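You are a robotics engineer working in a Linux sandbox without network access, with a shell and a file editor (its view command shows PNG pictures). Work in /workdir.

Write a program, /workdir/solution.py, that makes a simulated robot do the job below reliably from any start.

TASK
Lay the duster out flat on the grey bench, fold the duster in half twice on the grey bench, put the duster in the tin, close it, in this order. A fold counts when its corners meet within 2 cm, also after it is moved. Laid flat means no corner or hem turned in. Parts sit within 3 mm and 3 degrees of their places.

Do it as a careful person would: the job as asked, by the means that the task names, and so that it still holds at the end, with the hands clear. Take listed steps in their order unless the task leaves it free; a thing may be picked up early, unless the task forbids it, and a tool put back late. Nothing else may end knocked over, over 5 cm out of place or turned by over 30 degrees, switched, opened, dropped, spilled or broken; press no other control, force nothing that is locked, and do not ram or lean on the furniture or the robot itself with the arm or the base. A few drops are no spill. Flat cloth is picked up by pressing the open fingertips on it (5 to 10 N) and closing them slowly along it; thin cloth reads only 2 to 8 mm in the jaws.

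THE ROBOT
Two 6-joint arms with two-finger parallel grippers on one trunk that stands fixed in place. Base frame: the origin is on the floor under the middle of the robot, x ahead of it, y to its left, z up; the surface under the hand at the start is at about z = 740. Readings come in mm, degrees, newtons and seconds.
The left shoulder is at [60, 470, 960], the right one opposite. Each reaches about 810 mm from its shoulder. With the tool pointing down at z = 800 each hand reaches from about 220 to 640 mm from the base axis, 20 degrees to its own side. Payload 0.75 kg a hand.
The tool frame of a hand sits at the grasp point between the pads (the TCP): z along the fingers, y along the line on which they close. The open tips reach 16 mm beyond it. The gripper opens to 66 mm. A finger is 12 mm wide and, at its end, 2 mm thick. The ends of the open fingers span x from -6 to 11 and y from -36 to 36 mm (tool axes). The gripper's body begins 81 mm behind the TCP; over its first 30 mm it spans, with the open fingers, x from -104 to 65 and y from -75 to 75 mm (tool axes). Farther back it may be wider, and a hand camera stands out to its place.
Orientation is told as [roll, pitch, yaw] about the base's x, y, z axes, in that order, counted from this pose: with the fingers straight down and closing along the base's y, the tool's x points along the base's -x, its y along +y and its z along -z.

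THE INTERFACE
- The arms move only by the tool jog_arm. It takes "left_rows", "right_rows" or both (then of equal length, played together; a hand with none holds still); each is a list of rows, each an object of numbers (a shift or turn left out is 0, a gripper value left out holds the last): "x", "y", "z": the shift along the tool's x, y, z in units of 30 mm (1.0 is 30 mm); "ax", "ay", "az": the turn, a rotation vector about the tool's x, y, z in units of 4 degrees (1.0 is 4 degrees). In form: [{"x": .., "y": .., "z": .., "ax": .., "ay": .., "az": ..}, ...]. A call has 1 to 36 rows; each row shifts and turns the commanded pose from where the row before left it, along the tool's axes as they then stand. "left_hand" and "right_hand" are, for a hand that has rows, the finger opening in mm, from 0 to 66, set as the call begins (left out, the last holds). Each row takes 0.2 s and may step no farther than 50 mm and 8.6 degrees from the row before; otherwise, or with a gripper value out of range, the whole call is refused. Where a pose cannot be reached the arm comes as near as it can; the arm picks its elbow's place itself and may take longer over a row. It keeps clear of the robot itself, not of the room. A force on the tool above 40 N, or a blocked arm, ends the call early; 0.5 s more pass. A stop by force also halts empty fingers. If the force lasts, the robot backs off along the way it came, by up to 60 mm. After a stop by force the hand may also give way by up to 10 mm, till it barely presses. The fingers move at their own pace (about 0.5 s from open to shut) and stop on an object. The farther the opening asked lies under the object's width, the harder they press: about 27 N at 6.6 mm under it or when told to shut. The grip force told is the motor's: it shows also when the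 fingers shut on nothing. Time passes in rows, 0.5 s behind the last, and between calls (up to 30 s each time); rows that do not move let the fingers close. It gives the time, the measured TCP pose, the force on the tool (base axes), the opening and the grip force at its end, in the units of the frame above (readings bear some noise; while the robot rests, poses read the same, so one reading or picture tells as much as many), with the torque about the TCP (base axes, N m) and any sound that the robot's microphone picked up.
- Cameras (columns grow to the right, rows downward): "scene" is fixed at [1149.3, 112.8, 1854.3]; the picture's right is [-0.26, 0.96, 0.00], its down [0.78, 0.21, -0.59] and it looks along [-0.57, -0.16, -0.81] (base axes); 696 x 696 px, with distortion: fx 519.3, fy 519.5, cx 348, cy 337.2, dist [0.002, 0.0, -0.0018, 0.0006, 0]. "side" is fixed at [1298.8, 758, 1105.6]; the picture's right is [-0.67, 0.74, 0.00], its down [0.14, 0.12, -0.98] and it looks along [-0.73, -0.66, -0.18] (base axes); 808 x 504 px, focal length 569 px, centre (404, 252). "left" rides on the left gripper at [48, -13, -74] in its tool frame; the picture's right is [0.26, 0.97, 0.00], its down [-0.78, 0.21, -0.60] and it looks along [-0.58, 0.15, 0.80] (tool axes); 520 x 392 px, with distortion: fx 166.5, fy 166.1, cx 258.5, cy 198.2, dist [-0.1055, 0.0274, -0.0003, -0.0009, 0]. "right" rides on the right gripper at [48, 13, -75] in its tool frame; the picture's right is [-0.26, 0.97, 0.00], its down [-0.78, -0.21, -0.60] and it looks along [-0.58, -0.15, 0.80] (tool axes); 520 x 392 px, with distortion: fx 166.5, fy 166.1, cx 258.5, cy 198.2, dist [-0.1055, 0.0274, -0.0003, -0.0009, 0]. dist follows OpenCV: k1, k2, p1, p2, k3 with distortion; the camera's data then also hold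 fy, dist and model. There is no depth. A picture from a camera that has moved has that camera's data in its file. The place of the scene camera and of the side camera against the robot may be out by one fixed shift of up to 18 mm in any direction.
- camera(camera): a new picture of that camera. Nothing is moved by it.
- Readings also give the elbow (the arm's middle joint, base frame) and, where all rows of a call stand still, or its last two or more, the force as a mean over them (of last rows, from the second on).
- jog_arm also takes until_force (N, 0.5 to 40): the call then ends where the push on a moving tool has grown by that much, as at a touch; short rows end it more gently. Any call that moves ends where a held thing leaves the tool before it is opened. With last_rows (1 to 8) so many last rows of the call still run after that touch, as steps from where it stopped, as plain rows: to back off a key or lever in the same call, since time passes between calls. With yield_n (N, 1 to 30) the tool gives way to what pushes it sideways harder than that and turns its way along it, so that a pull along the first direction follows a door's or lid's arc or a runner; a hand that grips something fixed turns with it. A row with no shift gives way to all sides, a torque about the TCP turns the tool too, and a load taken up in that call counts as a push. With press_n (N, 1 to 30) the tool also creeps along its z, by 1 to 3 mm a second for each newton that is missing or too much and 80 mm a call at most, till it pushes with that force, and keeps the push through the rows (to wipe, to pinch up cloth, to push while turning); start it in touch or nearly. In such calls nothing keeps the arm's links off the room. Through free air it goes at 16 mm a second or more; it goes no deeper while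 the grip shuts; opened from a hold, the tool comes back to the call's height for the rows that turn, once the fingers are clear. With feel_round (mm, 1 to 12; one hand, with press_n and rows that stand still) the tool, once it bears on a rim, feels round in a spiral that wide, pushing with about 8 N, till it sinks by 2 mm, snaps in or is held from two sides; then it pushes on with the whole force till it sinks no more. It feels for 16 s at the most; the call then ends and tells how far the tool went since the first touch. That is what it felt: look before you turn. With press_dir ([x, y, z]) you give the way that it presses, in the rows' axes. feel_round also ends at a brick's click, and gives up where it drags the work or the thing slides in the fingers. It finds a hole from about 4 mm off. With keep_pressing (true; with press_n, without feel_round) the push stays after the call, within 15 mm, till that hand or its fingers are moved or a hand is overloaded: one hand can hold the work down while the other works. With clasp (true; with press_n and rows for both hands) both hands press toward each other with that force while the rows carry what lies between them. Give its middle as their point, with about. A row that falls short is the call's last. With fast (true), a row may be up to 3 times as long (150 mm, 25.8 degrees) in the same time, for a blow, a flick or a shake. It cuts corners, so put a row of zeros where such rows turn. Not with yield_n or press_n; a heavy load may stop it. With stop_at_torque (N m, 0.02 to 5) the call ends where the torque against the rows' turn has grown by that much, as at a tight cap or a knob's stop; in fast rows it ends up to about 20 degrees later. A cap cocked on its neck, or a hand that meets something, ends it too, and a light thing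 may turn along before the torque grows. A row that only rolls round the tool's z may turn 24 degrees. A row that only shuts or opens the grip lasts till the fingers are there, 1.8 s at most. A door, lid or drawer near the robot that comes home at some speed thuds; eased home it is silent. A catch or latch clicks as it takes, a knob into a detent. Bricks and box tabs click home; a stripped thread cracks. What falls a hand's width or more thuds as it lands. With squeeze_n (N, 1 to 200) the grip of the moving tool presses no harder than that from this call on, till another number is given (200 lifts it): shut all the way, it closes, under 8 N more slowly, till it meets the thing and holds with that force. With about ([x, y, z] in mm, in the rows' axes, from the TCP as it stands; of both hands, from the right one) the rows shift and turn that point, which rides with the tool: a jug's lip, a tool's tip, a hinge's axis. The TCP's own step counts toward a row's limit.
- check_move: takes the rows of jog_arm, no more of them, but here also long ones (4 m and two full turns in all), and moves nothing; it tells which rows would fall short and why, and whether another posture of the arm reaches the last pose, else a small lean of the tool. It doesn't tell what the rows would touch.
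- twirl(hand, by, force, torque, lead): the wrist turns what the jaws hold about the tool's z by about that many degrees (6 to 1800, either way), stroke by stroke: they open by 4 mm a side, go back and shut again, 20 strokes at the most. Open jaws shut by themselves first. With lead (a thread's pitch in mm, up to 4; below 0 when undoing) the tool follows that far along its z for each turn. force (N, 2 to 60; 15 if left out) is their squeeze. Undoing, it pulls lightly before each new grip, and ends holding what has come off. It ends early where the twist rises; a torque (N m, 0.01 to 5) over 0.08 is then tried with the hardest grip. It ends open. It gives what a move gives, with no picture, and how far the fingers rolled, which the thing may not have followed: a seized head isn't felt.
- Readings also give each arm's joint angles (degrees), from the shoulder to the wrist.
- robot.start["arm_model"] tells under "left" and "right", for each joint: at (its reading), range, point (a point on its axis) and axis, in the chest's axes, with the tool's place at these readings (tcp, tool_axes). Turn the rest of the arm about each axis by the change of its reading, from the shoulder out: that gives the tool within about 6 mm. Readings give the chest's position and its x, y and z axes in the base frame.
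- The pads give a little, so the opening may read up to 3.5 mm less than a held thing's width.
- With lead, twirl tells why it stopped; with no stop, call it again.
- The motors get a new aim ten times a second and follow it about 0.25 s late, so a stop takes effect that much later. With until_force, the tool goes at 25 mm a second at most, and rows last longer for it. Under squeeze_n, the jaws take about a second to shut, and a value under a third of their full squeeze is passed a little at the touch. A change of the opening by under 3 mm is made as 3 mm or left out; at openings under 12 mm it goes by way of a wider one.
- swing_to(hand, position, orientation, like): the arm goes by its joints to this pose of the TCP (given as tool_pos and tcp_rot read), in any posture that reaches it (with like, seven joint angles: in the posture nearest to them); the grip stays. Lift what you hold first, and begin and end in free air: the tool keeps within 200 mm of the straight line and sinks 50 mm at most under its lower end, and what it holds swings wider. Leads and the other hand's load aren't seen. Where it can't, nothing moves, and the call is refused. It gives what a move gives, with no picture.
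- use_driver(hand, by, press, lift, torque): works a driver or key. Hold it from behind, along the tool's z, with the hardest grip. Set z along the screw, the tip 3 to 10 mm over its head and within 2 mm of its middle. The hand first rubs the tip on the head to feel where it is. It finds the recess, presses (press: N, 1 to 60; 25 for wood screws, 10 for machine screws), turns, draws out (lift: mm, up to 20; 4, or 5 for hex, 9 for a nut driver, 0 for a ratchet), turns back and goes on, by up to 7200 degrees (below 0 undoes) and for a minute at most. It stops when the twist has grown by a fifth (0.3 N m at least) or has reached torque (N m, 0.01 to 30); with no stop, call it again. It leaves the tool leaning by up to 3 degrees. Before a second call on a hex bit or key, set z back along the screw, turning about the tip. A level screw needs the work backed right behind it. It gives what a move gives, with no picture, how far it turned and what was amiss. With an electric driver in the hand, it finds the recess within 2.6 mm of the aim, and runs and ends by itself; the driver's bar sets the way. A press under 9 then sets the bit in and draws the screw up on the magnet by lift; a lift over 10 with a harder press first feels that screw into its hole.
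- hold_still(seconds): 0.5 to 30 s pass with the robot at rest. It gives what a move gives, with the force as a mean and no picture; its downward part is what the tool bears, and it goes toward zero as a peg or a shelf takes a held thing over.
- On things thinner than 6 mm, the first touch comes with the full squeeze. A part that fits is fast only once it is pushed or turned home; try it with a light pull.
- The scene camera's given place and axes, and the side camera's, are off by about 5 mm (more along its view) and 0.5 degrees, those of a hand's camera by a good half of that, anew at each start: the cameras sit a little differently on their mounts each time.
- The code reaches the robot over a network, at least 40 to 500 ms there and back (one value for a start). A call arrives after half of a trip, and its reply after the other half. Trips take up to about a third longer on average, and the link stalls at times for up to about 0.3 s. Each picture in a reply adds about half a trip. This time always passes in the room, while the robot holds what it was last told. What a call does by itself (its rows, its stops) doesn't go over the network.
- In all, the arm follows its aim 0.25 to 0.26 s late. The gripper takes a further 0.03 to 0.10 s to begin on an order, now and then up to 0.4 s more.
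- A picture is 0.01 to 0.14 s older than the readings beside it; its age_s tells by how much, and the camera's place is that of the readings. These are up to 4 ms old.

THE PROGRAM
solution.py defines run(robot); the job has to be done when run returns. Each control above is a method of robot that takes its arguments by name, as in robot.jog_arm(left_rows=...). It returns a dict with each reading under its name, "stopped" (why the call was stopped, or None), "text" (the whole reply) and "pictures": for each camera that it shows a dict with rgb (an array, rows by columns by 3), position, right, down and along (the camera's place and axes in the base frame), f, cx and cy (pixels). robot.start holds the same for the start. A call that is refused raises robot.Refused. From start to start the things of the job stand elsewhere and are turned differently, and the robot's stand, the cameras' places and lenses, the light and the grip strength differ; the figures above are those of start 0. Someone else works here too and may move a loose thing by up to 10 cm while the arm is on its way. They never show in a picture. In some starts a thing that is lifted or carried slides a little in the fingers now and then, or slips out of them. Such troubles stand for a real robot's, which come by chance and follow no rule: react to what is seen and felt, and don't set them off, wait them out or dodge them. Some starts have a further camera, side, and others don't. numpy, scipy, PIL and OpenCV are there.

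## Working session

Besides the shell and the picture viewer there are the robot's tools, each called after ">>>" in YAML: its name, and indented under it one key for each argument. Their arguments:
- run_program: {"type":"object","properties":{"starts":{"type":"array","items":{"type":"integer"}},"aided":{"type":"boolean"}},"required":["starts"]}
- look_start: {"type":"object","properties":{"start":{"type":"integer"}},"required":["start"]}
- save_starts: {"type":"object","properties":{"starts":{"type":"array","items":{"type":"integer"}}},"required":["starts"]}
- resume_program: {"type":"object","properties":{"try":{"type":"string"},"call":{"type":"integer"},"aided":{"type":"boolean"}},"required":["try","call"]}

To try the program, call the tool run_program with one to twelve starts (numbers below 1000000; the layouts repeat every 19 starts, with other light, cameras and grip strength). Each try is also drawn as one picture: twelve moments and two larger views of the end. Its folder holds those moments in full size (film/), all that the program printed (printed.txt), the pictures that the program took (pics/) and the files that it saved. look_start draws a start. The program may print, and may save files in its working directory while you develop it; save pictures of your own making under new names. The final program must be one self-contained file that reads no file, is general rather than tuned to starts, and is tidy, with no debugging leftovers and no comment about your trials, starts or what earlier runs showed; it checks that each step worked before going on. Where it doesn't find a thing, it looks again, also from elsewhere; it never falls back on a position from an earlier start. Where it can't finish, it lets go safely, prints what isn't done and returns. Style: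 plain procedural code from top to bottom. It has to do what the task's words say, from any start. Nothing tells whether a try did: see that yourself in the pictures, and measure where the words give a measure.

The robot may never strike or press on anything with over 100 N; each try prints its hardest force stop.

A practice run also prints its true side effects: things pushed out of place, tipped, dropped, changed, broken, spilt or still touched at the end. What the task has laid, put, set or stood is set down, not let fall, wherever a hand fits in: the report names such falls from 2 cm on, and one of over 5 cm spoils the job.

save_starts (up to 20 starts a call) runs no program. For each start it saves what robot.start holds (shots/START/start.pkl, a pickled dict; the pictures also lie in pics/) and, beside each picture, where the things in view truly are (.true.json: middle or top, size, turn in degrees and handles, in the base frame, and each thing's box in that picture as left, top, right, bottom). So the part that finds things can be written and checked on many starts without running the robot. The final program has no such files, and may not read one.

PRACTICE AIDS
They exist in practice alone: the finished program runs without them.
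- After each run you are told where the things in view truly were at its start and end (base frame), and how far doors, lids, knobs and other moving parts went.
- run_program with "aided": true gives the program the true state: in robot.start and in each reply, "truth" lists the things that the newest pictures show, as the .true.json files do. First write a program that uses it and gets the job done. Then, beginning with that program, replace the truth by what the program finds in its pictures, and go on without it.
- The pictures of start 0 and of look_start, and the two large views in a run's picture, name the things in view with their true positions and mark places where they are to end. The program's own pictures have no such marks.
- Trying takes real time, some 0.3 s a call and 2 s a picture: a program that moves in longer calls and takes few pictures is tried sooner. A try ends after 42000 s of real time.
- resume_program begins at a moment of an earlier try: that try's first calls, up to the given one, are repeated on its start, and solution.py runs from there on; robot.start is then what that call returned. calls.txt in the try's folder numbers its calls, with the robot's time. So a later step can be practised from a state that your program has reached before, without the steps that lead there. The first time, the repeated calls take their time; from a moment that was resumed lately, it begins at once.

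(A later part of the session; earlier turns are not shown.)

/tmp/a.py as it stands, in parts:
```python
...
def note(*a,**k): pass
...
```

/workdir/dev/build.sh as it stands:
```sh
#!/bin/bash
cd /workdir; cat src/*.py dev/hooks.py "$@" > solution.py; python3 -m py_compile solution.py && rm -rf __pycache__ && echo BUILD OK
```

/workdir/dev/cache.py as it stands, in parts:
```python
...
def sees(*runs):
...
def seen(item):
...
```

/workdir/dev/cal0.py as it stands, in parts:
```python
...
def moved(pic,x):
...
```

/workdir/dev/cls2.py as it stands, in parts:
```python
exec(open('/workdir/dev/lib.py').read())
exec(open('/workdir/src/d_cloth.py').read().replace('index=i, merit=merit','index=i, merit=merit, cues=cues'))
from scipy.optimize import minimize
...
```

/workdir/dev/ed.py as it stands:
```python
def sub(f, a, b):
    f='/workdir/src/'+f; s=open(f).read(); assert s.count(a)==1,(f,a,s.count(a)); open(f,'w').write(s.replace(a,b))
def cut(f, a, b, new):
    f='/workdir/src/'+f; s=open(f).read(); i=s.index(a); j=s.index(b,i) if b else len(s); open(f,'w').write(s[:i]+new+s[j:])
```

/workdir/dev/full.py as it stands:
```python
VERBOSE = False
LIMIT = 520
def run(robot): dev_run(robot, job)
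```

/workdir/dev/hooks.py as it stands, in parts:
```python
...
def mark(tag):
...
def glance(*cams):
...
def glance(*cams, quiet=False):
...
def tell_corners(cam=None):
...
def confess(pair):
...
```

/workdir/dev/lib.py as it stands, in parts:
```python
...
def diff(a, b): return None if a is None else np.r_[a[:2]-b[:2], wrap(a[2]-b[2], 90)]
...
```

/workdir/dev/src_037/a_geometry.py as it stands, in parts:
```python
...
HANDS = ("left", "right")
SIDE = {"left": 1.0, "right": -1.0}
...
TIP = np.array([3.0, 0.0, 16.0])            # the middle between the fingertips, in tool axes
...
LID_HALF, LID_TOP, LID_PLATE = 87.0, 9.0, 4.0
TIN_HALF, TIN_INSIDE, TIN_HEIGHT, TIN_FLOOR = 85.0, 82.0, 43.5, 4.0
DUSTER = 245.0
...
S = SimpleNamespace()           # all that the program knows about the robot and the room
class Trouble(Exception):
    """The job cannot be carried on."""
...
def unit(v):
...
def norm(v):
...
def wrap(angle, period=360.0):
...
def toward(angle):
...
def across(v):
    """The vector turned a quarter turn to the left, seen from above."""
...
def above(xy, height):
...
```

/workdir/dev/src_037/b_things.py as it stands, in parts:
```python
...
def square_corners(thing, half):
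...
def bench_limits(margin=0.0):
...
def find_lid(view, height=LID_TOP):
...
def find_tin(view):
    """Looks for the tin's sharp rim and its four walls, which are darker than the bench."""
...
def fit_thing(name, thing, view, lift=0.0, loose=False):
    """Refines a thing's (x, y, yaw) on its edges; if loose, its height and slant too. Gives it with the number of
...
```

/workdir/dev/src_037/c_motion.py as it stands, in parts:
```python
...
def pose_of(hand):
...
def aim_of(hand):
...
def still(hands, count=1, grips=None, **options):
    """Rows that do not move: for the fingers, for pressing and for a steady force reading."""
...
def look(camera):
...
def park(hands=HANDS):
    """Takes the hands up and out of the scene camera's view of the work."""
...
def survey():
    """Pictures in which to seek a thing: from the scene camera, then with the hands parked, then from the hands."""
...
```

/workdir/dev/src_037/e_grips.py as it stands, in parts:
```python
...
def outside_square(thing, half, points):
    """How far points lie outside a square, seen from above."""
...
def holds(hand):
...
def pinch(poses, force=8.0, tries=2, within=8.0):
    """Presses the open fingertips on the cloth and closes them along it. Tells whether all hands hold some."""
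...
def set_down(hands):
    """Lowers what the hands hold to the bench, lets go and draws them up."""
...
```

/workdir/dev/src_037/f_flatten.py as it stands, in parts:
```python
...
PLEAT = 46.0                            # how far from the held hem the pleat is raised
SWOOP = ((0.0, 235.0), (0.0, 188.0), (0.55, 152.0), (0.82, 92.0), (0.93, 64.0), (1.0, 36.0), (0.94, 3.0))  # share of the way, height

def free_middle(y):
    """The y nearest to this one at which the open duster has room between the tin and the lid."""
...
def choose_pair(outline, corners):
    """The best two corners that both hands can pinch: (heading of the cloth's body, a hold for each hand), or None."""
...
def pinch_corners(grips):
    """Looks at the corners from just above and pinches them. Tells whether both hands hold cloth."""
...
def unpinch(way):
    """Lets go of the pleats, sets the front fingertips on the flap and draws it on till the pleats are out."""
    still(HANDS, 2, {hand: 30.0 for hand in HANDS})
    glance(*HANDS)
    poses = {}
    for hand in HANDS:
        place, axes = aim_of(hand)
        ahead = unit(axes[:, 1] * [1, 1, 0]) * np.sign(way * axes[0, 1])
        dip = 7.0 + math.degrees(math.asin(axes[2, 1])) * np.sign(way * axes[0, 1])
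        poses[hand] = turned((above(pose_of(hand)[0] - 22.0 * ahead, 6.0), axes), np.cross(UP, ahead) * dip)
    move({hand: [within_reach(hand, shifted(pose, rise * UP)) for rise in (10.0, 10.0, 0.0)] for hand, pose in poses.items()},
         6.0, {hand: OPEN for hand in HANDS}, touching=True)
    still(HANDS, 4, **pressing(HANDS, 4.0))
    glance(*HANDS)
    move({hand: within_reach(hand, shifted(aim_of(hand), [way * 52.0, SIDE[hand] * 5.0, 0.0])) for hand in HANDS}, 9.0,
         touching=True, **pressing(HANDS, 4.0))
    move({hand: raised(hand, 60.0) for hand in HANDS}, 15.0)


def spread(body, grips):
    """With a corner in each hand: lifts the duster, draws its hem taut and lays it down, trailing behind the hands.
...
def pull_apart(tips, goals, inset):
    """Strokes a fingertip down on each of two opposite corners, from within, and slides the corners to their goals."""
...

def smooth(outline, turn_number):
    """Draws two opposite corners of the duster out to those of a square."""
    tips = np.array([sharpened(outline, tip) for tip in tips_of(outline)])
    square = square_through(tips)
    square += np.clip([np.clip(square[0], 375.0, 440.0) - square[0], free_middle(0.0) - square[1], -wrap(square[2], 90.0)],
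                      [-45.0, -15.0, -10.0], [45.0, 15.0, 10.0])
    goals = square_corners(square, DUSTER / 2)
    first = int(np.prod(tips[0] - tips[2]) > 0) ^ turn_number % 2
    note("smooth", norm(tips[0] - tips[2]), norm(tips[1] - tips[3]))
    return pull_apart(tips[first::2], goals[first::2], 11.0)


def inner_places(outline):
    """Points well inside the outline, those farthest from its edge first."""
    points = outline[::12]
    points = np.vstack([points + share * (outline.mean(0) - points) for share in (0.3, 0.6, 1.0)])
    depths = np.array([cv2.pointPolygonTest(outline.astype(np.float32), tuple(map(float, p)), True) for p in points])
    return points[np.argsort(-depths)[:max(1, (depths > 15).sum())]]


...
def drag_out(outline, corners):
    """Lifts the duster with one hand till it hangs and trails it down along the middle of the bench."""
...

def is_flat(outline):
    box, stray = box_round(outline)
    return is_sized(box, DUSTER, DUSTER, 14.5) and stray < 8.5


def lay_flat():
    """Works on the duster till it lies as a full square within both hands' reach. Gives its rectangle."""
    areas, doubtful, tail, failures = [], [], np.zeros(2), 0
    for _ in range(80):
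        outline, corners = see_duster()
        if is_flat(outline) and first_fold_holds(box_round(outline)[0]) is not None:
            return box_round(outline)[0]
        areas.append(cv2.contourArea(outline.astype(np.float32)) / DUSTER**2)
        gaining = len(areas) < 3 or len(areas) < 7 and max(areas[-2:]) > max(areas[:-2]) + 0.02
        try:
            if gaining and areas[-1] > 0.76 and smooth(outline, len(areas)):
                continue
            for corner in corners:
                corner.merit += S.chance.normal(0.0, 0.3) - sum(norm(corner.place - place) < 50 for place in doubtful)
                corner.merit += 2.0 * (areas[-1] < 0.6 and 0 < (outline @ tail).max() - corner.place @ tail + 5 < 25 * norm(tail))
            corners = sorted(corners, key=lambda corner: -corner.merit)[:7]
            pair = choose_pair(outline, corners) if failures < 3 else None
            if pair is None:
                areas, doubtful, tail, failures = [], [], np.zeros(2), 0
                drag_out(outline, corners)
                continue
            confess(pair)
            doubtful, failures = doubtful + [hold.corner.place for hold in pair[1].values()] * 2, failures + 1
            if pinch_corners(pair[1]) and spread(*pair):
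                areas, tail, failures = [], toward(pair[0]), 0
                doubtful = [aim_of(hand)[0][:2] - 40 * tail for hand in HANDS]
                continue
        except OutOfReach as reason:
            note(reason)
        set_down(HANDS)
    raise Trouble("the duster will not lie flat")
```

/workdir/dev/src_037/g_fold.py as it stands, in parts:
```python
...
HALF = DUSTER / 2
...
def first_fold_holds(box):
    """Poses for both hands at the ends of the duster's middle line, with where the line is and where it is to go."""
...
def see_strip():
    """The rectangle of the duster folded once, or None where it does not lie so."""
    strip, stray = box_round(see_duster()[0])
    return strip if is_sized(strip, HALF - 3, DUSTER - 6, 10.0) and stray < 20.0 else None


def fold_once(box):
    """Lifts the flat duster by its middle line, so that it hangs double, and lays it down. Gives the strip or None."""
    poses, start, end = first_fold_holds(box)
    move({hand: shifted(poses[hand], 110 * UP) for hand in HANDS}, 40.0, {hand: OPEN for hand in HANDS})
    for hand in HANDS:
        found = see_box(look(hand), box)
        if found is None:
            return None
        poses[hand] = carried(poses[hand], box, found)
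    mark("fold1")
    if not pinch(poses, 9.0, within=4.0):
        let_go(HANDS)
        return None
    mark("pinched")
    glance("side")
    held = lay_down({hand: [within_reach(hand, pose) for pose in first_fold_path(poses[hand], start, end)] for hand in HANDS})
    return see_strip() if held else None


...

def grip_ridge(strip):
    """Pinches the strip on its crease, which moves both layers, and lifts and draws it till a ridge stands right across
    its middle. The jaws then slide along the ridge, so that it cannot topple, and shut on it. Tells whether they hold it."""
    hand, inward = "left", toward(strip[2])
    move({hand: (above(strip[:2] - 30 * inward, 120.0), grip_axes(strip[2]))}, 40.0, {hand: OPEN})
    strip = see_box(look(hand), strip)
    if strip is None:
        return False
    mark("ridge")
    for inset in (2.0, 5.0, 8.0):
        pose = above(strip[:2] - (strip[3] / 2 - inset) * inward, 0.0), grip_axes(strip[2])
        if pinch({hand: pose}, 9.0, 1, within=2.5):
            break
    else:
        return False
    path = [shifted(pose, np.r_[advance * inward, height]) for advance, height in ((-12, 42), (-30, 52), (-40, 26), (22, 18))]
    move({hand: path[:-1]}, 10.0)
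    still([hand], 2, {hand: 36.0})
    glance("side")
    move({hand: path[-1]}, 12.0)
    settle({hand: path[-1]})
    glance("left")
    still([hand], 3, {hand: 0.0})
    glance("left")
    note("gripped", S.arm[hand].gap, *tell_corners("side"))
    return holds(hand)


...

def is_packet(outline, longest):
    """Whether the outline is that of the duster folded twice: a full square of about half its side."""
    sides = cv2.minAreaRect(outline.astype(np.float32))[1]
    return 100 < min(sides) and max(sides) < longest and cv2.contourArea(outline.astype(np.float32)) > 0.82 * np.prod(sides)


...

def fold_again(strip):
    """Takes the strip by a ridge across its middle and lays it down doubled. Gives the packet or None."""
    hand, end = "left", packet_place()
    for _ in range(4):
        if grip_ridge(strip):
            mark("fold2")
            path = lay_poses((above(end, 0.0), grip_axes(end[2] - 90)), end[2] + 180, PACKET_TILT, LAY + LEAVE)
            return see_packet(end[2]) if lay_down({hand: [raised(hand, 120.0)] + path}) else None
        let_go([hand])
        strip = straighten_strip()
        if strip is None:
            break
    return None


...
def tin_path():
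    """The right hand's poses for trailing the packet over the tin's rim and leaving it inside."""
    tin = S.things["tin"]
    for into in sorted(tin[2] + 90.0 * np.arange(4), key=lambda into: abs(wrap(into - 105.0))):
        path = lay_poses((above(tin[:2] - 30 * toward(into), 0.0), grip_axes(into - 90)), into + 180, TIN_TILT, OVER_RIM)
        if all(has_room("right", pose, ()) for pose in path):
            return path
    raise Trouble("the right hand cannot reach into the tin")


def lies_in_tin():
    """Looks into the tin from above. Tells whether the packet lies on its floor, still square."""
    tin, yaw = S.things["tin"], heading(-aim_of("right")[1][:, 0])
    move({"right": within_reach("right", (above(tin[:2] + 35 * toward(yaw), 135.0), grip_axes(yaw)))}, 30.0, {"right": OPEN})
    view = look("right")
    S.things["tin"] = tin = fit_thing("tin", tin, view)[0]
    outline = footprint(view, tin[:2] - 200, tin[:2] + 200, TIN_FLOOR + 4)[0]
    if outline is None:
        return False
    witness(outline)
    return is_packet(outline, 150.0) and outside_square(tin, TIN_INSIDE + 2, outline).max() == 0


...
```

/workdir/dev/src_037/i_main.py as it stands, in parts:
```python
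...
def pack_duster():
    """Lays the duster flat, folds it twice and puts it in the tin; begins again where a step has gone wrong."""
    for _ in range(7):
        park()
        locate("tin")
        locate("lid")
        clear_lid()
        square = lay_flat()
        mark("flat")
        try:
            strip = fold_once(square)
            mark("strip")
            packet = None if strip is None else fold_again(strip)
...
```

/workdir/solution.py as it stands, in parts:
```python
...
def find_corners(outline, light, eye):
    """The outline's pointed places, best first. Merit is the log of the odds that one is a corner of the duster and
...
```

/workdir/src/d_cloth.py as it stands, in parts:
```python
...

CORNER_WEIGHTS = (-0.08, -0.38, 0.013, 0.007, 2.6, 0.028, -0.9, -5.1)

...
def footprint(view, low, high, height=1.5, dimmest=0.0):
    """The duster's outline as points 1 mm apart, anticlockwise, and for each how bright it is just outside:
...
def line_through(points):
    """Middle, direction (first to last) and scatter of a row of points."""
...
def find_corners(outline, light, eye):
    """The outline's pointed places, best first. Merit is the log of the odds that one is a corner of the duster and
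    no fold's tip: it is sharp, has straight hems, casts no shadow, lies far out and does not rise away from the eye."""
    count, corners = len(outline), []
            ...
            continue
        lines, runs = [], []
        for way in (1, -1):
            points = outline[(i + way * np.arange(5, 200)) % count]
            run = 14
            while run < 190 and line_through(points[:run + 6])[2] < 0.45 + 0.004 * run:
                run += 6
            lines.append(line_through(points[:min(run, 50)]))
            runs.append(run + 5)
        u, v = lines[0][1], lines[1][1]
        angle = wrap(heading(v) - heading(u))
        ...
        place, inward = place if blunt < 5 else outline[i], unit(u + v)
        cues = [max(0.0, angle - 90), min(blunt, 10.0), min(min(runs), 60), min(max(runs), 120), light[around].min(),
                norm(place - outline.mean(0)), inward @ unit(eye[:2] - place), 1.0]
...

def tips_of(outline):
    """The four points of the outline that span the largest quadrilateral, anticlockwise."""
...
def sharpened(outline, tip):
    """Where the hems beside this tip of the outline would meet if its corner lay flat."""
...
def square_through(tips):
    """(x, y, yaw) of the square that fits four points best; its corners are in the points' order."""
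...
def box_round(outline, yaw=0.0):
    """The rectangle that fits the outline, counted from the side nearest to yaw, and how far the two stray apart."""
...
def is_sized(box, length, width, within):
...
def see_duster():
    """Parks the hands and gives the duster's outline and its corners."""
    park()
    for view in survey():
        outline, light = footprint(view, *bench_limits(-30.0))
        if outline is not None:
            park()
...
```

```bash
cd /workdir && python3 - <<'E'
exec(open('/workdir/dev/ed.py').read())
sub('d_cloth.py','CORNER_WEIGHTS = (-0.08, -0.38, 0.013, 0.007, 2.6, 0.028, -0.9, -5.1)','CORNER_WEIGHTS = (-0.087, -0.29, 5.4, 0.019, -1.39, -5.6)')
sub('d_cloth.py','it is sharp, has straight hems, casts','it is sharp, casts')
sub('d_cloth.py','''        lines, runs = [], []
        for way in (1, -1):
            points = outline[(i + way * np.arange(5, 200)) % count]
            run = 14
            while run < 190 and line_through(points[:run + 6])[2] < 0.45 + 0.004 * run:
                run += 6
            lines.append(line_through(points[:min(run, 50)]))
            runs.append(run + 5)
''','''        lines = []
        for way in (1, -1):
            points, run = outline[(i + way * np.arange(5, 55)) % count], 14
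            while run < 50 and line_through(points[:run + 6])[2] < 0.45 + 0.004 * run:
                run += 6
            lines.append(line_through(points[:run]))
''')
sub('d_cloth.py','min(blunt, 10.0), min(min(runs), 60), min(max(runs), 120), light[around].min(),','min(blunt, 10.0), light[around].min(),')
sub('d_cloth.py','def tips_of(outline):','''def area_of(outline):
    return cv2.contourArea(outline.astype(np.float32))


def tips_of(outline):''')
sub('f_flatten.py','above(pose_of(hand)[0] - 22.0 * ahead, 6.0)','above(pose_of(hand)[0] - 22.0 * ahead - [0.0, 18.0 * SIDE[hand], 0.0], 6.0)')
cut('f_flatten.py','def smooth(outline','def inner_places','''def pull_diagonal(outline, turn_number):
    """Draws two opposite corners of the duster out to those of a square. Tells whether the hands could reach any."""
    tips = np.array([sharpened(outline, tip) for tip in tips_of(outline)])
    square = square_through(tips)
    square += np.clip([np.clip(square[0], 375.0, 440.0) - square[0], free_middle(0.0) - square[1], -wrap(square[2], 90.0)],
                      [-45.0, -15.0, -10.0], [45.0, 15.0, 10.0])
    goals = square_corners(square, DUSTER / 2)
    first = int(np.prod(tips[0] - tips[2]) > 0) ^ turn_number % 2
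    note("smooth", norm(tips[0] - tips[2]), norm(tips[1] - tips[3]))
    return any(pull_apart(tips[k::2], goals[k::2], 11.0) for k in (first, 1 - first))


def is_flat(outline, within):
    """Whether the outline is the duster's full square, lying where both hands can fold it."""
    box, stray = box_round(outline)
    return is_sized(box, DUSTER, DUSTER, within) and stray < within and first_fold_holds(box) is not None


def lies_open(outline, corners):
    """Whether the duster is spread so far that drawing its corners apart may flatten it."""
    likely = np.array([corner.place for corner in corners if corner.merit > -1.5]).reshape(-1, 2)
    all_show = all((np.linalg.norm(likely - tip, axis=1) < 15).any() for tip in tips_of(outline))
    return area_of(outline) > (0.57 if all_show else 0.8) * DUSTER**2


def smooth():
    """Looks at the duster and, where it lies open, draws its diagonals out in turn for as long as it gains by that.
    Gives its outline and corners as last seen."""
    outline, corners = see_duster()
    areas, gaining = [area_of(outline)], lies_open(outline, corners)
    while gaining and not is_flat(outline, min(6.5 + 1.5 * len(areas), FLAT_WITHIN)) and pull_diagonal(outline, len(areas)):
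        outline, corners = see_duster()
        areas.append(area_of(outline))
        gaining = len(areas) < 3 or len(areas) < 8 and max(areas[-2:]) > 1.02 * max(areas[:-2])
    return outline, corners


''')
cut('f_flatten.py','def is_flat(outline):','@@END','') if 0 else None
s=open('/workdir/src/f_flatten.py').read()
s=s[:s.index('def is_flat(outline):')]+'''def lay_flat():
    """Works on the duster till it lies as a full square within both hands' reach. Gives its rectangle."""
    doubtful, tail, failures = [], np.zeros(2), 0
    while S.reply["time"] < PATIENCE:
        try:
            outline, corners = smooth()
            if is_flat(outline, FLAT_WITHIN):
                return box_round(outline)[0]
            for corner in corners:
                trailing = 0 < (outline @ tail).max() - corner.place @ tail + 5 < 25 * norm(tail)
                corner.merit += 2.0 * (trailing and area_of(outline) < 0.62 * DUSTER**2)
                corner.merit += S.chance.normal(0.0, 0.3) - sum(norm(corner.place - place) < 50 for place in doubtful)
            corners = sorted(corners, key=lambda corner: -corner.merit)[:7]
            pair = choose_pair(outline, corners) if failures < 3 else None
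            if pair is None:
                doubtful, tail, failures = [], np.zeros(2), 0
                drag_out(outline, corners)
                continue
            confess(pair)
            doubtful, failures = doubtful + [hold.corner.place for hold in pair[1].values()] * 2, failures + 1
            if pinch_corners(pair[1]) and spread(*pair):
                tail, failures = toward(pair[0]), 0
                doubtful = [aim_of(hand)[0][:2] - 40 * tail for hand in HANDS]
                continue
        except OutOfReach as reason:
            note(reason)
        set_down(HANDS)
    raise Trouble("the duster will not lie flat")
'''
s=s.replace('SWOOP = (','FLAT_WITHIN = 12.0                      # a corner or hem that is turned in takes more than this off the square\nSWOOP = (',1)
open('/workdir/src/f_flatten.py','w').write(s)
sub('g_fold.py','is_sized(strip, HALF - 3, DUSTER - 6, 10.0) and stray < 20.0','is_sized(strip, HALF + 5, DUSTER - 8, 16.0) and stray < 28.0')
sub('g_fold.py','pinch(poses, 9.0, within=4.0)','pinch(poses, 9.0, 1, within=4.0)')
sub('g_fold.py','def grip_ridge(strip):','''def halves_match(view):
    """Whether the strip's two ends lie like mirror images on either side of the jaws."""
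    middle, along = (view.tcp + view.tool @ TIP)[:2], unit(-view.tool[:2, 0])
    outline, light = footprint(view, middle - 160, middle + 160, 3.0)
    if outline is None:
        return False
    local = (outline[light > 0.45] - middle) @ np.array([along, across(along)]).T
    ends = [local[(abs(local[:, 0] + 18) < 28) & (side * local[:, 1] > 45)] for side in (1, -1)]
    if min(map(len, ends)) < 25:
        return False
    uneven = np.polyval(sum(np.polyfit(*end.T, 1) for end in ends), [-50.0, 50.0])
    note("uneven", uneven)
    return abs(uneven).max() < 16


def grip_ridge(strip, insets):''')
sub('g_fold.py','Tells whether they hold it."""\n    hand, inward = "left"','Tells whether they hold it evenly."""\n    hand, inward = "left"')
sub('g_fold.py','''    if strip is None:
        return False
    mark("ridge")
    for inset in (2.0, 5.0, 8.0):''','''    if strip is None or not is_sized(strip, HALF - 2, DUSTER - 2, 8.5):
        return False
    mark("ridge")
    for inset in insets:''')
sub('g_fold.py','''    glance("left")
    still([hand], 3, {hand: 0.0})
    glance("left")
    note("gripped", S.arm[hand].gap, *tell_corners("side"))
    return holds(hand)''','''    still([hand], 3, {hand: 0.0})
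    note("gripped", S.arm[hand].gap, *tell_corners("side"))
    return holds(hand) and halves_match(look(hand))''')
sub('g_fold.py','''    for _ in range(4):
        if grip_ridge(strip):''','''    for inset in (1.0, -2.0, 1.0):
        if grip_ridge(strip, inset + 3.0 * np.arange(3)):''')
cut('g_fold.py','def is_packet(','def fold_again','''def is_packet(outline, longest, fullness):
    """Whether the outline is that of the duster folded twice: a square of about half its side, filled to that share."""
    sides = cv2.minAreaRect(outline.astype(np.float32))[1]
    note("packet", np.array(sides), f"{area_of(outline) / np.prod(sides):.2f}")
    return 105 < min(sides) and max(sides) < longest and area_of(outline) > fullness * np.prod(sides)


def see_packet(into):
    """The rectangle of the duster folded twice, or None where it does not lie so."""
    outline = see_duster()[0]
    return box_round(outline, into)[0] if is_packet(outline, 144.0, 0.85) else None


''')
sub('g_fold.py','tin[:2] - 30 * toward(into)','tin[:2] - 22 * toward(into)')
sub('g_fold.py','above(tin[:2] + 35 * toward(yaw), 135.0)','above(tin[:2] + 22 * toward(yaw), 160.0)')
sub('g_fold.py','TIN_FLOOR + 4)[0]','TIN_FLOOR + 4, dimmest=0.62)[0]')
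sub('g_fold.py','Tells whether the packet lies on its floor, still square."""','Tells whether the packet, which the walls mirror dimly, lies on its floor, still square."""')
sub('g_fold.py','is_packet(outline, 150.0) and outside_square(tin, TIN_INSIDE + 2, outline).max() == 0','is_packet(outline, 137.0, 0.89) and outside_square(tin, TIN_INSIDE + 5, outline).max() == 0')
sub('i_main.py','    for _ in range(7):\n','    while S.reply["time"] < PATIENCE:\n')
E
sed -n 1,32p src/a_geometry.py; sed -n 75,209p src/b_things.py
```

```text
"""Lays the duster flat, folds it twice, puts it in the tin and closes the tin.

Lengths are in mm and angles in degrees, in the robot's base frame. A pose is a pair
(place of the fingertips' middle, tool axes as columns).
"""
import itertools
import math
from types import SimpleNamespace

import cv2
import numpy as np
from scipy.ndimage import gaussian_filter1d
from scipy.spatial.transform import Rotation
from scipy.special import expit

HANDS = ("left", "right")
SIDE = {"left": 1.0, "right": -1.0}
JOINTS = [0, 1, 3, 4, 5, 6]
UP = np.array([0.0, 0.0, 1.0])
DOWN_POSE = np.diag([-1.0, 1.0, -1.0])
TIP = np.array([3.0, 0.0, 16.0])            # the middle between the fingertips, in tool axes
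OPEN = 66.0

BENCH_Z = 740.0
BENCH_HALF = (342.0, 592.0)
LID_HALF, LID_TOP, LID_PLATE = 87.0, 9.0, 4.0
TIN_HALF, TIN_INSIDE, TIN_HEIGHT, TIN_FLOOR = 85.0, 82.0, 43.5, 4.0
DUSTER = 245.0

FINGER_EDGES = (((6.5, 33.0, 16.0), (0.5, 33.0, 16.0), (0, -1, 0)),        # tool axes: from, to, outward
                ((-1.7, 33.0, 13.0), (-5.9, 33.0, -9.0), (-1, -0.5, 0)),
                ((8.9, 37.0, 13.0), (13.1, 44.0, -6.0), (1, 0, 0.3)))
        score, tin = best_square(match_at, low, 3.0)
    return tin if score > 0.15 else None


def outline_points(name, thing, view, lift=0.0):
    """Points on the thing's straight edges as the view sees them, and their outward directions."""
    halves = {"bench": BENCH_HALF, "lid": (LID_HALF,) * 2, "tin": (TIN_INSIDE,) * 2}[name]
    points, normals = [], []
    for k in range(4):
        out, length = toward(thing[2] + 90 * k), halves[(k + 1) % 2] - 13
        middle = thing[:2] + halves[k % 2] * out
        facing = (view.place[:2] - middle) @ out / (view.place[2] - BENCH_Z - lift)
        if facing > {"bench": np.inf, "lid": 0.3, "tin": -0.2}[name]:
            continue
        height = {"bench": 0.0, "lid": LID_TOP - LID_PLATE * (facing > 0), "tin": TIN_HEIGHT}[name] + lift
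        for along in np.linspace(-length, length, 40 if name == "bench" else 20):
            points.append(above(middle + along * across(out), height))
            normals.append(np.r_[out, 0.0])
    points, normals = np.reshape(points, (-1, 3)), np.reshape(normals, (-1, 3))
    return points, np.cross(UP, normals), normals


def finger_points(view):
    """Points on the outline of the open fingertips, with the edges' and the outward directions."""
    points, tangents, normals = [], [], []
    for side in (1.0, -1.0):
        for start, end, out in FINGER_EDGES:
            start, end, out = (np.array(v) * [1, side, 1] for v in (start, end, out))
            for share in np.linspace(0, 1, 6):
                points.append(start + share * (end - start))
                tangents.append(unit(end - start))
                normals.append(out)
    return view.tcp + np.array(points) @ view.tool.T, np.array(tangents) @ view.tool.T, np.array(normals) @ view.tool.T


def edge_misses(view, name, points, tangents, normals, reach):
    """Seeks each edge point within reach pixels. Gives the points found, by how many pixels
    the model lies outside them, and how that changes as a point moves."""
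    if not len(points):
        return points, np.zeros(0), points
    at = project(view, points)
    along = unit(project(view, points + tangents) - at)
    out = along[:, ::-1] * [1, -1]
    out *= np.sign(((project(view, points + normals) - at) * out).sum(1))[:, None]
    gap = 5 if view.name == "scene" or name == "finger" else 7
    steps = np.arange(-2 * reach - gap, 2 * reach + gap + 1) / 2
    line = at[:, None] + steps[None, :, None] * out[:, None]
    profile = sum(sample(view.image, line + side * along[:, None]) for side in (-1.0, 0.0, 1.0)) / 3
    slope = 2 * gaussian_filter1d(profile[..., 0], 1.5, axis=1, order=1)[:, gap:-gap]
    inner, outer = profile[:, :-2 * gap], profile[:, 2 * gap:]
    if name == "bench":
        slope, fits = -slope, is_grey(inner) & is_blue(outer)
        if view.name == "scene":
            fits |= is_grey(inner) & (outer.min(-1) < 0.45) & (normals[:, :1] > -0.5)
    elif name == "lid":
        fits = is_blue(inner) & is_grey(outer, 0.45)
    elif name == "tin":
        fits = is_grey(outer) & (inner.min(-1) > 0.24) & (inner.max(-1) < 1.35 * inner.min(-1))
    else:
        fits = is_dark(inner) & (outer.min(-1) > 0.55)
    rows = np.arange(len(points))
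    best = np.clip((slope * fits).argmax(1), 1, slope.shape[1] - 2)
    before, peak, after = slope[rows, best - 1], slope[rows, best], slope[rows, best + 1]
    found = fits[rows, best] & (peak > 0.03) & (peak >= before) & (peak >= after)
    found &= unit(points - view.place) @ view.axes[:, 2] > 0.45
    misses = -(steps[gap:-gap][best] + 0.25 * (before - after) / np.minimum(before - 2 * peak + after, -1e-6))
    rates = np.stack([((project(view, points + 0.1 * e) - at) * out).sum(1) * 10 for e in np.eye(3)], 1)
    return points[found], misses[found], rates[found]


def thing_rates(thing, points, rates):
    """How edge misses change with the thing's x, y and yaw."""
    return np.c_[rates[:, :2], np.radians(np.cross(points - above(thing, 0), rates)[:, 2])]


def fit_thing(name, thing, view, lift=0.0, loose=False):
    """Refines a thing's (x, y, yaw) on its edges; if loose, its height and slant too. Gives it with the number of
    edge points that agree and with how much higher than told its four corners are."""
    x = np.r_[thing, 0.0, 0.0, 0.0]
    firmness = np.array([0.01, 0.01, 0.05] + [0.02 if loose else 1e6] * 3)
    for reach in (12, 12, 8, 5, 3, 2):
        points, tangents, normals = outline_points(name, x[:3], view, lift)
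        points[:, 2] += x[3] + (points[:, :2] - x[:2]) @ x[4:] / LID_HALF
        points, misses, rates = edge_misses(view, name, points, tangents, normals, reach)
        rows = np.c_[thing_rates(x, points, rates), rates[:, 2], rates[:, 2:] * (points[:, :2] - x[:2]) / LID_HALF]
        weights = 1 / (1 + (misses / max(0.6, reach / 3)) ** 2)
        x -= np.linalg.solve(np.diag(firmness) + rows.T @ (rows * weights[:, None]), rows.T @ (weights * misses))
    return x[:3], int((abs(misses) < 1.2).sum()), x[3] + (square_corners(x, LID_HALF) - x[:2]) @ x[4:] / LID_HALF


def adjust(views):
    """Fits the arms' joint offsets, all cameras' places and the three things to the edges in the views.
    Gives for each camera the share of its edge points that agree."""
    spreads = {"scene": [14, 14, 14, 0.5, 0.5, 0.5]}
    spreads.update({(view.name, name): [0.2] for view in views for name in list(S.things) + ["finger"]})
    spreads.update({name: [60, 60, 10] for name in S.things})
    spreads.update({hand: [0.7, 0.8, 1.0, 2.5, 2.5, 3, 2.5, 2.5, 3, 0.3, 0.3, 0.3] for hand in HANDS})
    spreads.update({i: [0.07, 0.1, 0.1, 0.25, 0.2, 0.15] for i in range(len(views))})
    ends = np.cumsum([len(s) for s in spreads.values()])
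    part = {key: slice(end - len(spreads[key]), end) for key, end in zip(spreads, ends)}
    firmness = 1 / np.concatenate(list(spreads.values())) ** 2
    first, x = {name: thing.copy() for name, thing in S.things.items()}, np.zeros(ends[-1])
    for reach in (30, 30, 24, 18, 12, 8, 6, 4, 3, 3, 2, 2, 0):
        S.scene_error = x[part["scene"]].copy()
        for hand in HANDS:
            S.arm[hand].offset, S.arm[hand].mount_error = np.split(x[part[hand]].copy(), 2)
        S.things = {name: first[name] + x[part[name]] for name in first}
        normal, pull, agree = np.diag(firmness), -firmness * x, {}
        for i, view in enumerate(views):
            place_camera(view, x[part[i]])
            on_hand = view.name in HANDS
            for name in list(S.things) + ["finger"] * on_hand:
                model = finger_points(view) if name == "finger" else outline_points(name, S.things[name], view)
                span = max(3, reach if on_hand else reach // 4)
                points, misses, rates = edge_misses(view, name, *model, min(span, 10) if name == "finger" else span)
                if len(points) < 5:
                    continue
                rows = np.zeros((len(points), len(x)))
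                camera = -np.c_[rates, np.radians(np.cross(points - view.place, rates))]
                blur = part[view.name, name].start
                rows[:, blur], misses = 1.0, misses + x[blur]
                if on_hand:
                    rows[:, part[view.name]][:, 6:] = np.c_[camera[:, :3] @ view.tool, camera[:, 3:] @ view.tool]
                else:
                    rows[:, part["scene"]] = camera
                if name != "finger":
                    rows[:, part[name]] = thing_rates(S.things[name], points, rates)
                    agree.setdefault(view.name, []).extend(abs(misses) < 1.0)
                    if on_hand:
                        rows[:, part[view.name]][:, :6] = rows[:, part[i]] = camera @ view.rates
                weights = 1 / (1 + (misses / max(0.5, span / 3)) ** 2)
                normal += rows.T @ (rows * weights[:, None])
                pull -= rows.T @ (weights * misses)
        x += np.linalg.solve(normal, pull)
    return {name: (float(np.mean(good)), len(good)) for name, good in agree.items()}
```

```bash
cd /workdir && cat src/c_motion.py src/h_lid.py
```

```text
# ---------------------------------------------------------------- moving the arms

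SAG = np.array([0.0, 0.27, 0.2, 0.6, 0.0, -0.35])       # a joint's reading less its command, without friction
STICK = np.array([0.25, 0.5, 0.42, 0.17, 0.17, 0.25])   # how far a joint trails its command


def take(reply):
    """Stores the readings of a reply."""
    S.reply = reply
    for hand in HANDS:
        arm = S.arm[hand]
        axes = Rotation.from_euler("xyz", reply[hand + "_tcp_rot"], degrees=True).as_matrix() @ DOWN_POSE
        q = inverse(arm, np.array(reply[hand + "_tool_pos"], float), axes)
        arm.q = np.array(reply[hand + "_joint angles"], float)[JOINTS] if q is None else q
        arm.gap = reply[hand + "_finger_gap"]
        arm.force = np.array(reply.get(hand + "_mean force") or reply[hand + "_wrist_force"], float)
        arm.moment = np.array(reply[hand + "_moment"], float)
    return reply


def pose_of(hand):
    return pose_at(hand, S.arm[hand].q)


def rows_between(a, b, step, spin):
    return max(1, math.ceil(norm(b[0] - a[0]) / step), math.ceil(norm(turn_between(a[1], b[1])) / spin))


def row_from(a, b):
    shift, spin = a[1].T @ (b[0] - a[0]) / 30, a[1].T @ turn_between(a[1], b[1]) / 4
    return dict(zip(("x", "y", "z", "ax", "ay", "az"), map(float, np.r_[shift, spin])))


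def joint_leg(hand, q, goal, count):
    """Joint readings along the straight line to a pose or, where that leaves the reach, by the joints."""
    end, start = joints_for(hand, goal, 0.0), pose_at(hand, q)
    if end is None:
        raise OutOfReach(f"the {hand} hand cannot reach {np.round(goal[0])}")
    leg = [joints_for(hand, between(start, goal, i / count), 0.0) for i in range(1, count)] + [end]
    if any(point is None for point in leg):
        return [q + (end - q) * (i + 1) / count for i in range(count)]
    return leg


def plan_rows(tracks, pace):
    """Rows that take the arms along their joint readings, each joint led by as much as it trails."""
    rows = {hand: [] for hand in tracks}
    for points in zip(*tracks.values()):
        steps = {}
        for hand, q in zip(tracks, points):
            arm = S.arm[hand]
            last = forward(arm, arm.planned - SAG + STICK * arm.lead)
            arm.planned, arm.lead = q, np.clip(arm.lead + (q - arm.planned) / 0.08, -1, 1)
            steps[hand] = last, forward(arm, q - SAG + STICK * arm.lead)
        count = max(rows_between(*step, pace * 48.0, pace * 8.3) for step in steps.values())
        for hand, step in steps.items():
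            rows[hand] += [row_from(between(*step, i / count), between(*step, (i + 1) / count)) for i in range(count)]
    return rows


def aim_of(hand):
    return pose_at(hand, S.arm[hand].planned)


def move(paths, step=30.0, grips=None, touching=False, **options):
    """Moves hands together through their lists of poses, step mm to a row. Gives why it was stopped, or None.
    Unless a hand is touching something, its next move starts from where it has got to."""
    paths = {hand: [aim_of(hand)] + (path if isinstance(path, list) else [path]) for hand, path in paths.items()}
    tracks, pace = {hand: [S.arm[hand].planned] for hand in paths}, 3.0 if options.get("fast") else 1.0
    for k in range(1, max(map(len, paths.values()))):
        legs = {hand: (path[min(k, len(path)) - 1], path[min(k, len(path) - 1)]) for hand, path in paths.items()}
        count = max(rows_between(*leg, step, pace * 6.5) for leg in legs.values())
        for hand, leg in legs.items():
            tracks[hand] += joint_leg(hand, tracks[hand][-1], leg[1], count)
    rows = plan_rows({hand: track[1:] for hand, track in tracks.items()}, pace)
    options.update({hand + "_hand": float(gap) for hand, gap in (grips or {}).items()})
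    stopped = None
    for first in range(0, max(map(len, rows.values())), 36):
        if not stopped:
            part = {hand + "_rows": rows[hand][first:first + 36] for hand in rows}
            stopped = take(S.robot.jog_arm(**part, **options))["stopped"]
    for hand in paths:
        if stopped or not touching:
            S.arm[hand].planned = S.arm[hand].q
    return stopped


def still(hands, count=1, grips=None, **options):
    """Rows that do not move: for the fingers, for pressing and for a steady force reading."""
    options.update({hand + "_hand": float(gap) for hand, gap in (grips or {}).items()})
    return take(S.robot.jog_arm(**{hand + "_rows": [{}] * count for hand in hands}, **options))


def settle(goals, within=1.5, tries=3):
    """Corrects what the soft joints leave over."""
    for _ in range(tries):
        off = {hand: goal for hand, goal in goals.items() if norm(pose_of(hand)[0] - goal[0]) > within}
        if not off:
            break
        move(off)


def look(camera):
    return make_view(camera, S.robot.camera(camera=camera)["pictures"][camera])


def within_reach(hand, pose):
    """The pose or, if the arm does not reach it, the nearest one on the way to the parking place."""
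    for share in np.arange(0.0, 1.0, 0.04):
        if joints_for(hand, between(pose, parked(hand), share), 2.0) is not None:
            return between(pose, parked(hand), share)
    return parked(hand)


def raised(hand, by):
    return within_reach(hand, shifted(aim_of(hand), by * UP))


def begin(robot):
    S.robot, S.scene_error, S.chance = robot, np.zeros(6), np.random.default_rng(0)
    S.arm = {hand: load_arm(hand, robot.start) for hand in HANDS}
    take(robot.start)
    for arm in S.arm.values():
        arm.planned, arm.lead = arm.q, np.zeros(6)


def parked(hand):
    return above((300.0, 330.0 * SIDE[hand]), 260.0), grip_axes(-30.0 * SIDE[hand])


def park(hands=HANDS):
    """Takes the hands up and out of the scene camera's view of the work."""
    away = [hand for hand in hands if norm(aim_of(hand)[0] - parked(hand)[0]) > 25]
    if away:
        move({hand: [raised(hand, max(0.0, BENCH_Z + 100 - aim_of(hand)[0][2])), parked(hand)] for hand in away}, 40.0)


def survey():
    """Pictures in which to seek a thing: from the scene camera, then with the hands parked, then from the hands."""
    yield look("scene")
    park()
    yield look("scene")
    for y, yaw in ((330.0, 0.0), (170.0, 0.0), (400.0, 60.0)):
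        move({hand: (above((350.0, SIDE[hand] * y), 260.0), grip_axes(SIDE[hand] * yaw)) for hand in HANDS}, 40.0)
        yield from map(look, HANDS)
    park()


def locate(name, lift=0.0):
    """Finds the lid or the tin anew."""
    for view in survey():
        found = find_lid(view, LID_TOP + lift) if name == "lid" else find_tin(view)
        if found is not None:
            S.things[name] = fit_thing(name, found, view, lift)[0]
            return
    raise Trouble(f"the {name} is not to be seen")


def see_closely(camera, name, lift=0.0):
    """Refines the thing's place with a new picture. Tells whether it is where it was thought to be."""
    thing, agree, _ = fit_thing(name, S.things[name], look(camera), lift)
    note("closely", camera, name, thing - S.things[name], agree, quiet=agree >= 16)
    if agree >= 16 and norm((thing - S.things[name])[:2]) < 18:
        S.things[name] = thing
        return True
    return False


def calibrate():
    """Looks at the lid, the tin and the bench from several postures and fits the arms and cameras to them.
    Tells whether the pictures agree with the result."""
    views = [look("scene")] + [make_view(hand, S.robot.start["pictures"][hand]) for hand in HANDS]
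    S.things = {"bench": find_bench(views[0])}
    locate("lid")
    locate("tin")
    for dx, dy, height, yaw, lean in ((0, 0, 195, 0, 0), (0, -60, 145, 85, 0), (20, -40, 145, 0, 25), (0, 40, 125, -90, 0),
                                      (-20, 60, 145, -130, 0), (-60, -120, 145, -30, 10)):
        goals = {}
        for hand, name in zip(HANDS, ("lid", "tin")):
            x, y = np.clip(S.things[name][0], 280.0, 470.0) + dx, max(SIDE[hand] * S.things[name][1], 260.0) + dy
            goals[hand] = within_reach(hand, (above((x, SIDE[hand] * y), height), grip_axes(SIDE[hand] * yaw, lean)))
        move({hand: [goal, goal] for hand, goal in goals.items()}, 38.0, {hand: OPEN for hand in HANDS})
        views += [look(hand) for hand in HANDS]
    agree = adjust(views)
    note("calibrated", *[f"{share:.2f}/{count}" for share, count in agree.values()])
    return all(share > 0.6 for share, _ in agree.values())


# ---------------------------------------------------------------- the lid

KNOB_HOLD = 14.0                        # the fingertips' height over the lid's underside when they hold its knob
SEATED = 39.5                           # how much higher the lid lies on the tin than on the bench


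def holds_knob(hand):
    return 20 < S.arm[hand].gap < 36


def knob_hold(hand, goal, lift, goal_lift):
    """A pose on the lid's knob from which the hand can carry the lid to the goal, and by how much it is then turned."""
    lid, choices = S.things["lid"], []
    for lean in (0.0, 10.0, 20.0, 30.0):
        for yaw in lid[2] + 90.0 * np.arange(4):
            pose = above(lid, KNOB_HOLD + lift), grip_axes(yaw, lean)
            for spin in wrap(goal[2] - lid[2], 90.0) + np.array([0.0, 90.0, -90.0]):
                end = shifted(carried(pose, lid, np.r_[goal[:2], lid[2] + spin]), (goal_lift - lift) * UP)
                if all(has_room(hand, shifted(p, rise * UP), ()) for p in (pose, end) for rise in (0.0, 75.0)):
                    awkward = abs(wrap(yaw + 25 * SIDE[hand])) + abs(wrap(yaw + spin + 25 * SIDE[hand]))
                    choices.append((awkward + abs(spin), pose, spin))
        if choices:
            return min(choices, key=lambda choice: choice[0])[1:]
    return None


def pick_lid(hand, goal, lift=0.0, goal_lift=0.0):
    """Grips the lid's knob. Gives the hand's pose, the lid's (x, y, yaw) and its turn on the way to the goal, or None."""
    for rise in (75.0, 45.0):
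        hold = knob_hold(hand, goal, lift, goal_lift)
        if hold is None:
            return None
        clear = raised(hand, max(0.0, hold[0][0][2] + rise - aim_of(hand)[0][2]))
        move({hand: [clear, shifted(hold[0], rise * UP)]}, 40.0, {hand: OPEN})
    hold = knob_hold(hand, goal, lift, goal_lift) if see_closely(hand, "lid", lift) else None
    if hold is None or move({hand: [shifted(hold[0], 28 * UP), hold[0]]}, 10.0):
        return None
    settle({hand: hold[0]}, 1.5, 2)
    still([hand], 2, {hand: 0.0})
    if not holds_knob(hand):
        return None
    pose, lid = pose_of(hand), S.things["lid"]
    closing = unit(pose[1][:2, 1])
    lid[:2] += closing * ((pose[0][:2] - lid[:2]) @ closing)
    centred = lid.copy()
    seen = see_closely(hand, "lid", lift)
    note("knob", seen, S.things["lid"] - centred, gauge()[0], quiet=True)
    return pose, S.things["lid"].copy(), hold[1]


def move_lid(hand, goal, lift=0.0):
    """Carries the lid to a place on the bench. Tells whether it then lies there."""
    hold = pick_lid(hand, goal, lift)
    if hold:
        pose, lid, spin = hold
        end = shifted(carried(pose, lid, np.r_[goal[:2], lid[2] + spin]), -lift * UP)
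        move({hand: [shifted(pose, 18 * UP), shifted(end, (lift + 18) * UP), shifted(end, 6 * UP)]}, 25.0)
        move({hand: shifted(end, -1.5 * UP)}, 3.0)
    let_go([hand])
    park()
    locate("lid")
    note("lid moved", bool(hold), S.things["lid"][:2] - goal[:2])
    return norm((S.things["lid"] - goal)[:2]) < 25


def clear_lid():
    """Sets the lid aside, to the left, if it lies where the duster is to be spread."""
    for _ in range(5):
        if square_corners(S.things["lid"], LID_HALF)[:, 1].min() > 295:
            return
        x, y = np.clip(S.things["lid"][0], 300.0, 450.0), min(425.0, bench_limits(95.0)[1][1])
        move_lid("left", np.array([x, y, 0.0]))
    raise Trouble("the lid could not be set aside")


def passing_place():
    """A place beside the tin where both hands reach the lid."""
    return np.array([340.0, max(10.0, square_corners(S.things["tin"], TIN_HALF)[:, 1].max() + 140), S.things["tin"][2]])


def height_seen(name, place, pose, lift=0.0):
    """How much higher than told the thing's corners are, as the right hand's camera shows them from this pose."""
    move({"right": pose}, 30.0, {"right": OPEN})
    thing, agree, heights = fit_thing(name, place, look("right"), lift, loose=True)
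    note("height", name, thing - place, agree, heights)
    return heights if agree >= 16 else None


def put_lid_on():
    """Measures the tin from where the hand will let go of the lid, then fetches the lid and sets it on.
    Gives whether it is seated, or None if it never got to the tin."""
    hand = "right"
    hold = knob_hold(hand, S.things["tin"], 0.0, SEATED)
    if hold is None:
        return None
    end = shifted(carried(hold[0], S.things["lid"], np.r_[S.things["tin"][:2], S.things["lid"][2] + hold[1]]), SEATED * UP)
    lookout = shifted(end, 75 * UP)
    rim = height_seen("tin", S.things["tin"], lookout)
    move({hand: shifted(end, 45 * UP)}, 20.0)
    if rim is None or not see_closely(hand, "tin"):
        return None
    move({hand: end}, 10.0)
    see_closely(hand, "tin")
    hold = pick_lid(hand, S.things["tin"], 0.0, SEATED)
    tin = S.things["tin"]
    found, agree, _ = fit_thing("tin", tin, look("scene"))
    note("tin again", found - tin, agree)
    if not hold or agree < 8 or norm((found - tin)[:2]) > 9:
        let_go([hand])
        return None
    pose, lid, spin = hold
    S.things["lid"] = np.r_[tin[:2], lid[2] + spin + wrap(tin[2] - lid[2] - spin, 90.0)]
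    end = shifted(carried(pose, lid, S.things["lid"]), SEATED * UP)
    move({hand: [shifted(pose, (SEATED + 24) * UP), shifted(end, 24 * UP), shifted(end, 12 * UP)]}, 25.0)
    settle({hand: shifted(end, 12 * UP)}, 0.8, 3)
    move({hand: shifted(end, 1 * UP)}, 3.0, touching=True)
    still([hand], 5, **pressing([hand], 4.0))
    note("down", pose_of(hand)[0] - end[0], S.arm[hand].gap)
    still([hand], 2, {hand: OPEN})
    move({hand: raised(hand, 45.0)}, 20.0)
    top = height_seen("lid", S.things["lid"], lookout, SEATED)
    note("free", lid_on_tin())
    return top is not None and top.mean() - rim.mean() < 2.5 and np.ptp(top - rim) < 5.0


def close_tin():
    """Passes the lid from the left hand to the right and sets it on the tin, again if it does not sit."""
    for _ in range(8):
        park()
        locate("lid")
        locate("tin")
        mark("lid")
        if S.things["lid"][1] > passing_place()[1] + 40 or knob_hold("right", S.things["tin"], 0.0, SEATED) is None:
            move_lid("left", passing_place())
            continue
        seated = put_lid_on()
        if seated:
            return
        if seated is not None:
            park()
            locate("lid", SEATED)
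            move_lid("right", passing_place(), SEATED + 3)
    raise Trouble("the lid does not sit on the tin")
```

```bash
cd /workdir && cat > /tmp/t.py <<'E'
import glob,pickle,numpy as np
for d in sorted(glob.glob('/workdir/runs/0*')):
    try: log=pickle.load(open(d+'/log.pkl','rb'))
    except Exception: continue
    last={}; held=False
    for e in log:
        if e[0]=='call':
            if 20<e[4].get('left_finger_gap',0)<29.5 or 20<e[4].get('right_finger_gap',0)<29.5: held=True
            for t in e[4].get('truth') or []:
                if t['name'] in('tin','blue lid'):
                    c=np.array(t['centre'][:2]); p=last.get(t['name'])
                    if p is not None and np.linalg.norm(c-p)>14 and (t['name']=='tin' or not held): print(d[-12:],e[1],round(e[4]['time']),t['name'],p,c)
                    last[t['name']]=c
                    if t['name']=='blue lid': held=False
E
python3 /tmp/t.py; python3 - <<'E'
import glob,pickle,collections
c=collections.defaultdict(list)
for d in sorted(glob.glob('/workdir/runs/03*')):
    try: log=pickle.load(open(d+'/log.pkl','rb'))
    except Exception: continue
    for e in log:
        if e[0]=='note' and e[2][0]=='closely': c[e[2][1:3]].append(e[2][4])
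for k,v in c.items(): print(k,sorted(v)[:14],len(v))
E
```

```text
/008_start16 50 72 tin [ 388. -373.] [ 347. -400.]
s/008_start8 25 36 blue lid [414. 270.] [417. 357.]
s/032_start0 26 30 blue lid [441. 225.] [369. 190.]
s/035_start0 26 31 blue lid [447. 228.] [420. 270.]
/035_start14 26 34 blue lid [503. 197.] [540. 275.]
/035_start18 25 33 blue lid [382. 136.] [417. 132.]
/035_start18 26 35 blue lid [417. 132.] [468. 128.]
s/036_start7 24 34 blue lid [297. 244.] [395. 254.]
s/037_start5 26 38 blue lid [586. 414.] [566. 470.]
s/037_start5 28 40 blue lid [561. 482.] [555. 499.]
s/037_start9 26 32 blue lid [424. 225.] [373. 260.]
('left', 'lid') [0, 0, 0, 0, 1, 4, 8, 10, 12, 12, 13, 13, 13, 13] 101
('right', 'tin') [18, 30, 37, 37, 37, 38, 39] 7
('right', 'lid') [15, 19] 2
```

```bash
cd /workdir && python3 - <<'E'
exec(open('/workdir/dev/ed.py').read())
cut('c_motion.py','def locate(name','def see_closely','''def notice(name, view, lift=0.0):
    """Seeks the lid or the tin in a picture and takes note of its place. Tells whether it was found."""
    found = find_lid(view, LID_TOP + lift) if name == "lid" else find_tin(view)
    if found is not None:
        S.things[name] = fit_thing(name, found, view, lift)[0]
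    return found is not None


def locate(name, lift=0.0):
    if not any(notice(name, view, lift) for view in survey()):
        raise Trouble(f"the {name} is not to be seen")


''')
sub('c_motion.py','quiet=agree >= 16)\n    if agree >= 16 and','quiet=agree >= 11)\n    if agree >= 11 and')
sub('d_cloth.py','''    """Parks the hands and gives the duster's outline and its corners."""
    park()
    for view in survey():
        outline, light = footprint(view, *bench_limits(-30.0))
''','''    """Parks the hands and gives the duster's outline and its corners. Takes note if the tin or the lid has been moved."""
    park()
    for view in survey():
        if view.name == "scene":
            notice("tin", view)
            notice("lid", view)
        outline, light = footprint(view, *bench_limits(-30.0))
''')
sub('a_geometry.py','OPEN = 66.0\n','OPEN = 66.0\nPATIENCE = 3000.0                           # seconds after which no new attempt is begun\n')
E
cat > /tmp/b.py <<'E'
exec(open('/workdir/dev/cache.py').read())
I=sees('037','036','035')[::2]; t0=time.time(); worst=[]
for it in I:
    v=seen(it); T=it[2][4]
    for name,k in (('tin','tin'),('lid','blue lid')):
        ok=notice(name,v); d=diff(S.things[name],np.r_[T[k]['centre'][:2],T[k]['yaw']])
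        if not ok or norm(d[:2])>19 or abs(d[2])>4: print(it[0],it[1],name,ok,d)
print(len(I),(time.time()-t0)/len(I))
E
python3 /tmp/b.py
```

```text
191 0.7159873515523542
```

```bash
cd /workdir && sed -i 's/LIMIT = 520/LIMIT = 600/' dev/full.py && dev/build.sh dev/full.py && python3 dev/names.py solution.py x && cat > /tmp/t.py <<'E'
exec(open('/workdir/dev/cache.py').read())
def note(*a,**k): pass
for it in sees('037_start1','037_start12','037_start5')[:45]:
    v=seen(it); o,l=footprint(v,*bench_limits(-30.)); c=find_corners(o,l,v.place)
    print(it[0][4:],it[1],it[2][4]['duster']['lies_open'],lies_open(o,c),is_flat(o,12),end=' | ')
E
python3 /tmp/t.py
```

```text
BUILD OK
unused ['layout', 'rect_of', 'restore']
start1 37 0.33 False False | start1 79 0.38 False False | start1 107 0.37 False False | start1 141 0.33 False False | start1 184 0.38 False False | start1 227 0.81 True False | start1 263 0.79 True False | start1 296 0.77 True False | start1 328 0.74 True False | start12 39 0.43 False False | start12 72 0.59 False False | start12 109 0.68 True False | start12 142 0.53 False False | start12 197 0.7 True False | start12 236 0.78 False False | start12 283 0.71 True False | start12 318 0.69 True False | start12 352 0.74 False False | start13 38 0.39 False False | start13 76 0.91 True False | start13 93 1.0 True True | start13 104 1.0 True True | start13 130 0.52 False False | start13 159 0.28 False False | start13 190 0.28 False False | start13 204 0.44 False False | start13 245 0.55 False False | start13 279 0.37 False False | start13 321 0.31 False False | start13 359 0.51 False False | start15 37 0.38 False False | start15 78 0.47 False False | start15 112 0.34 False False | start15 144 0.54 False False | start15 183 0.74 True False | start15 217 0.77 True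 False | start15 251 0.46 False False | start15 284 0.94 True False | start15 296 0.97 True True | start15 312 0.52 False False | start16 37 0.43 False False | start16 86 0.81 True False | start16 97 0.87 True False | start16 108 1.0 True True | start16 134 0.52 False False | 
```

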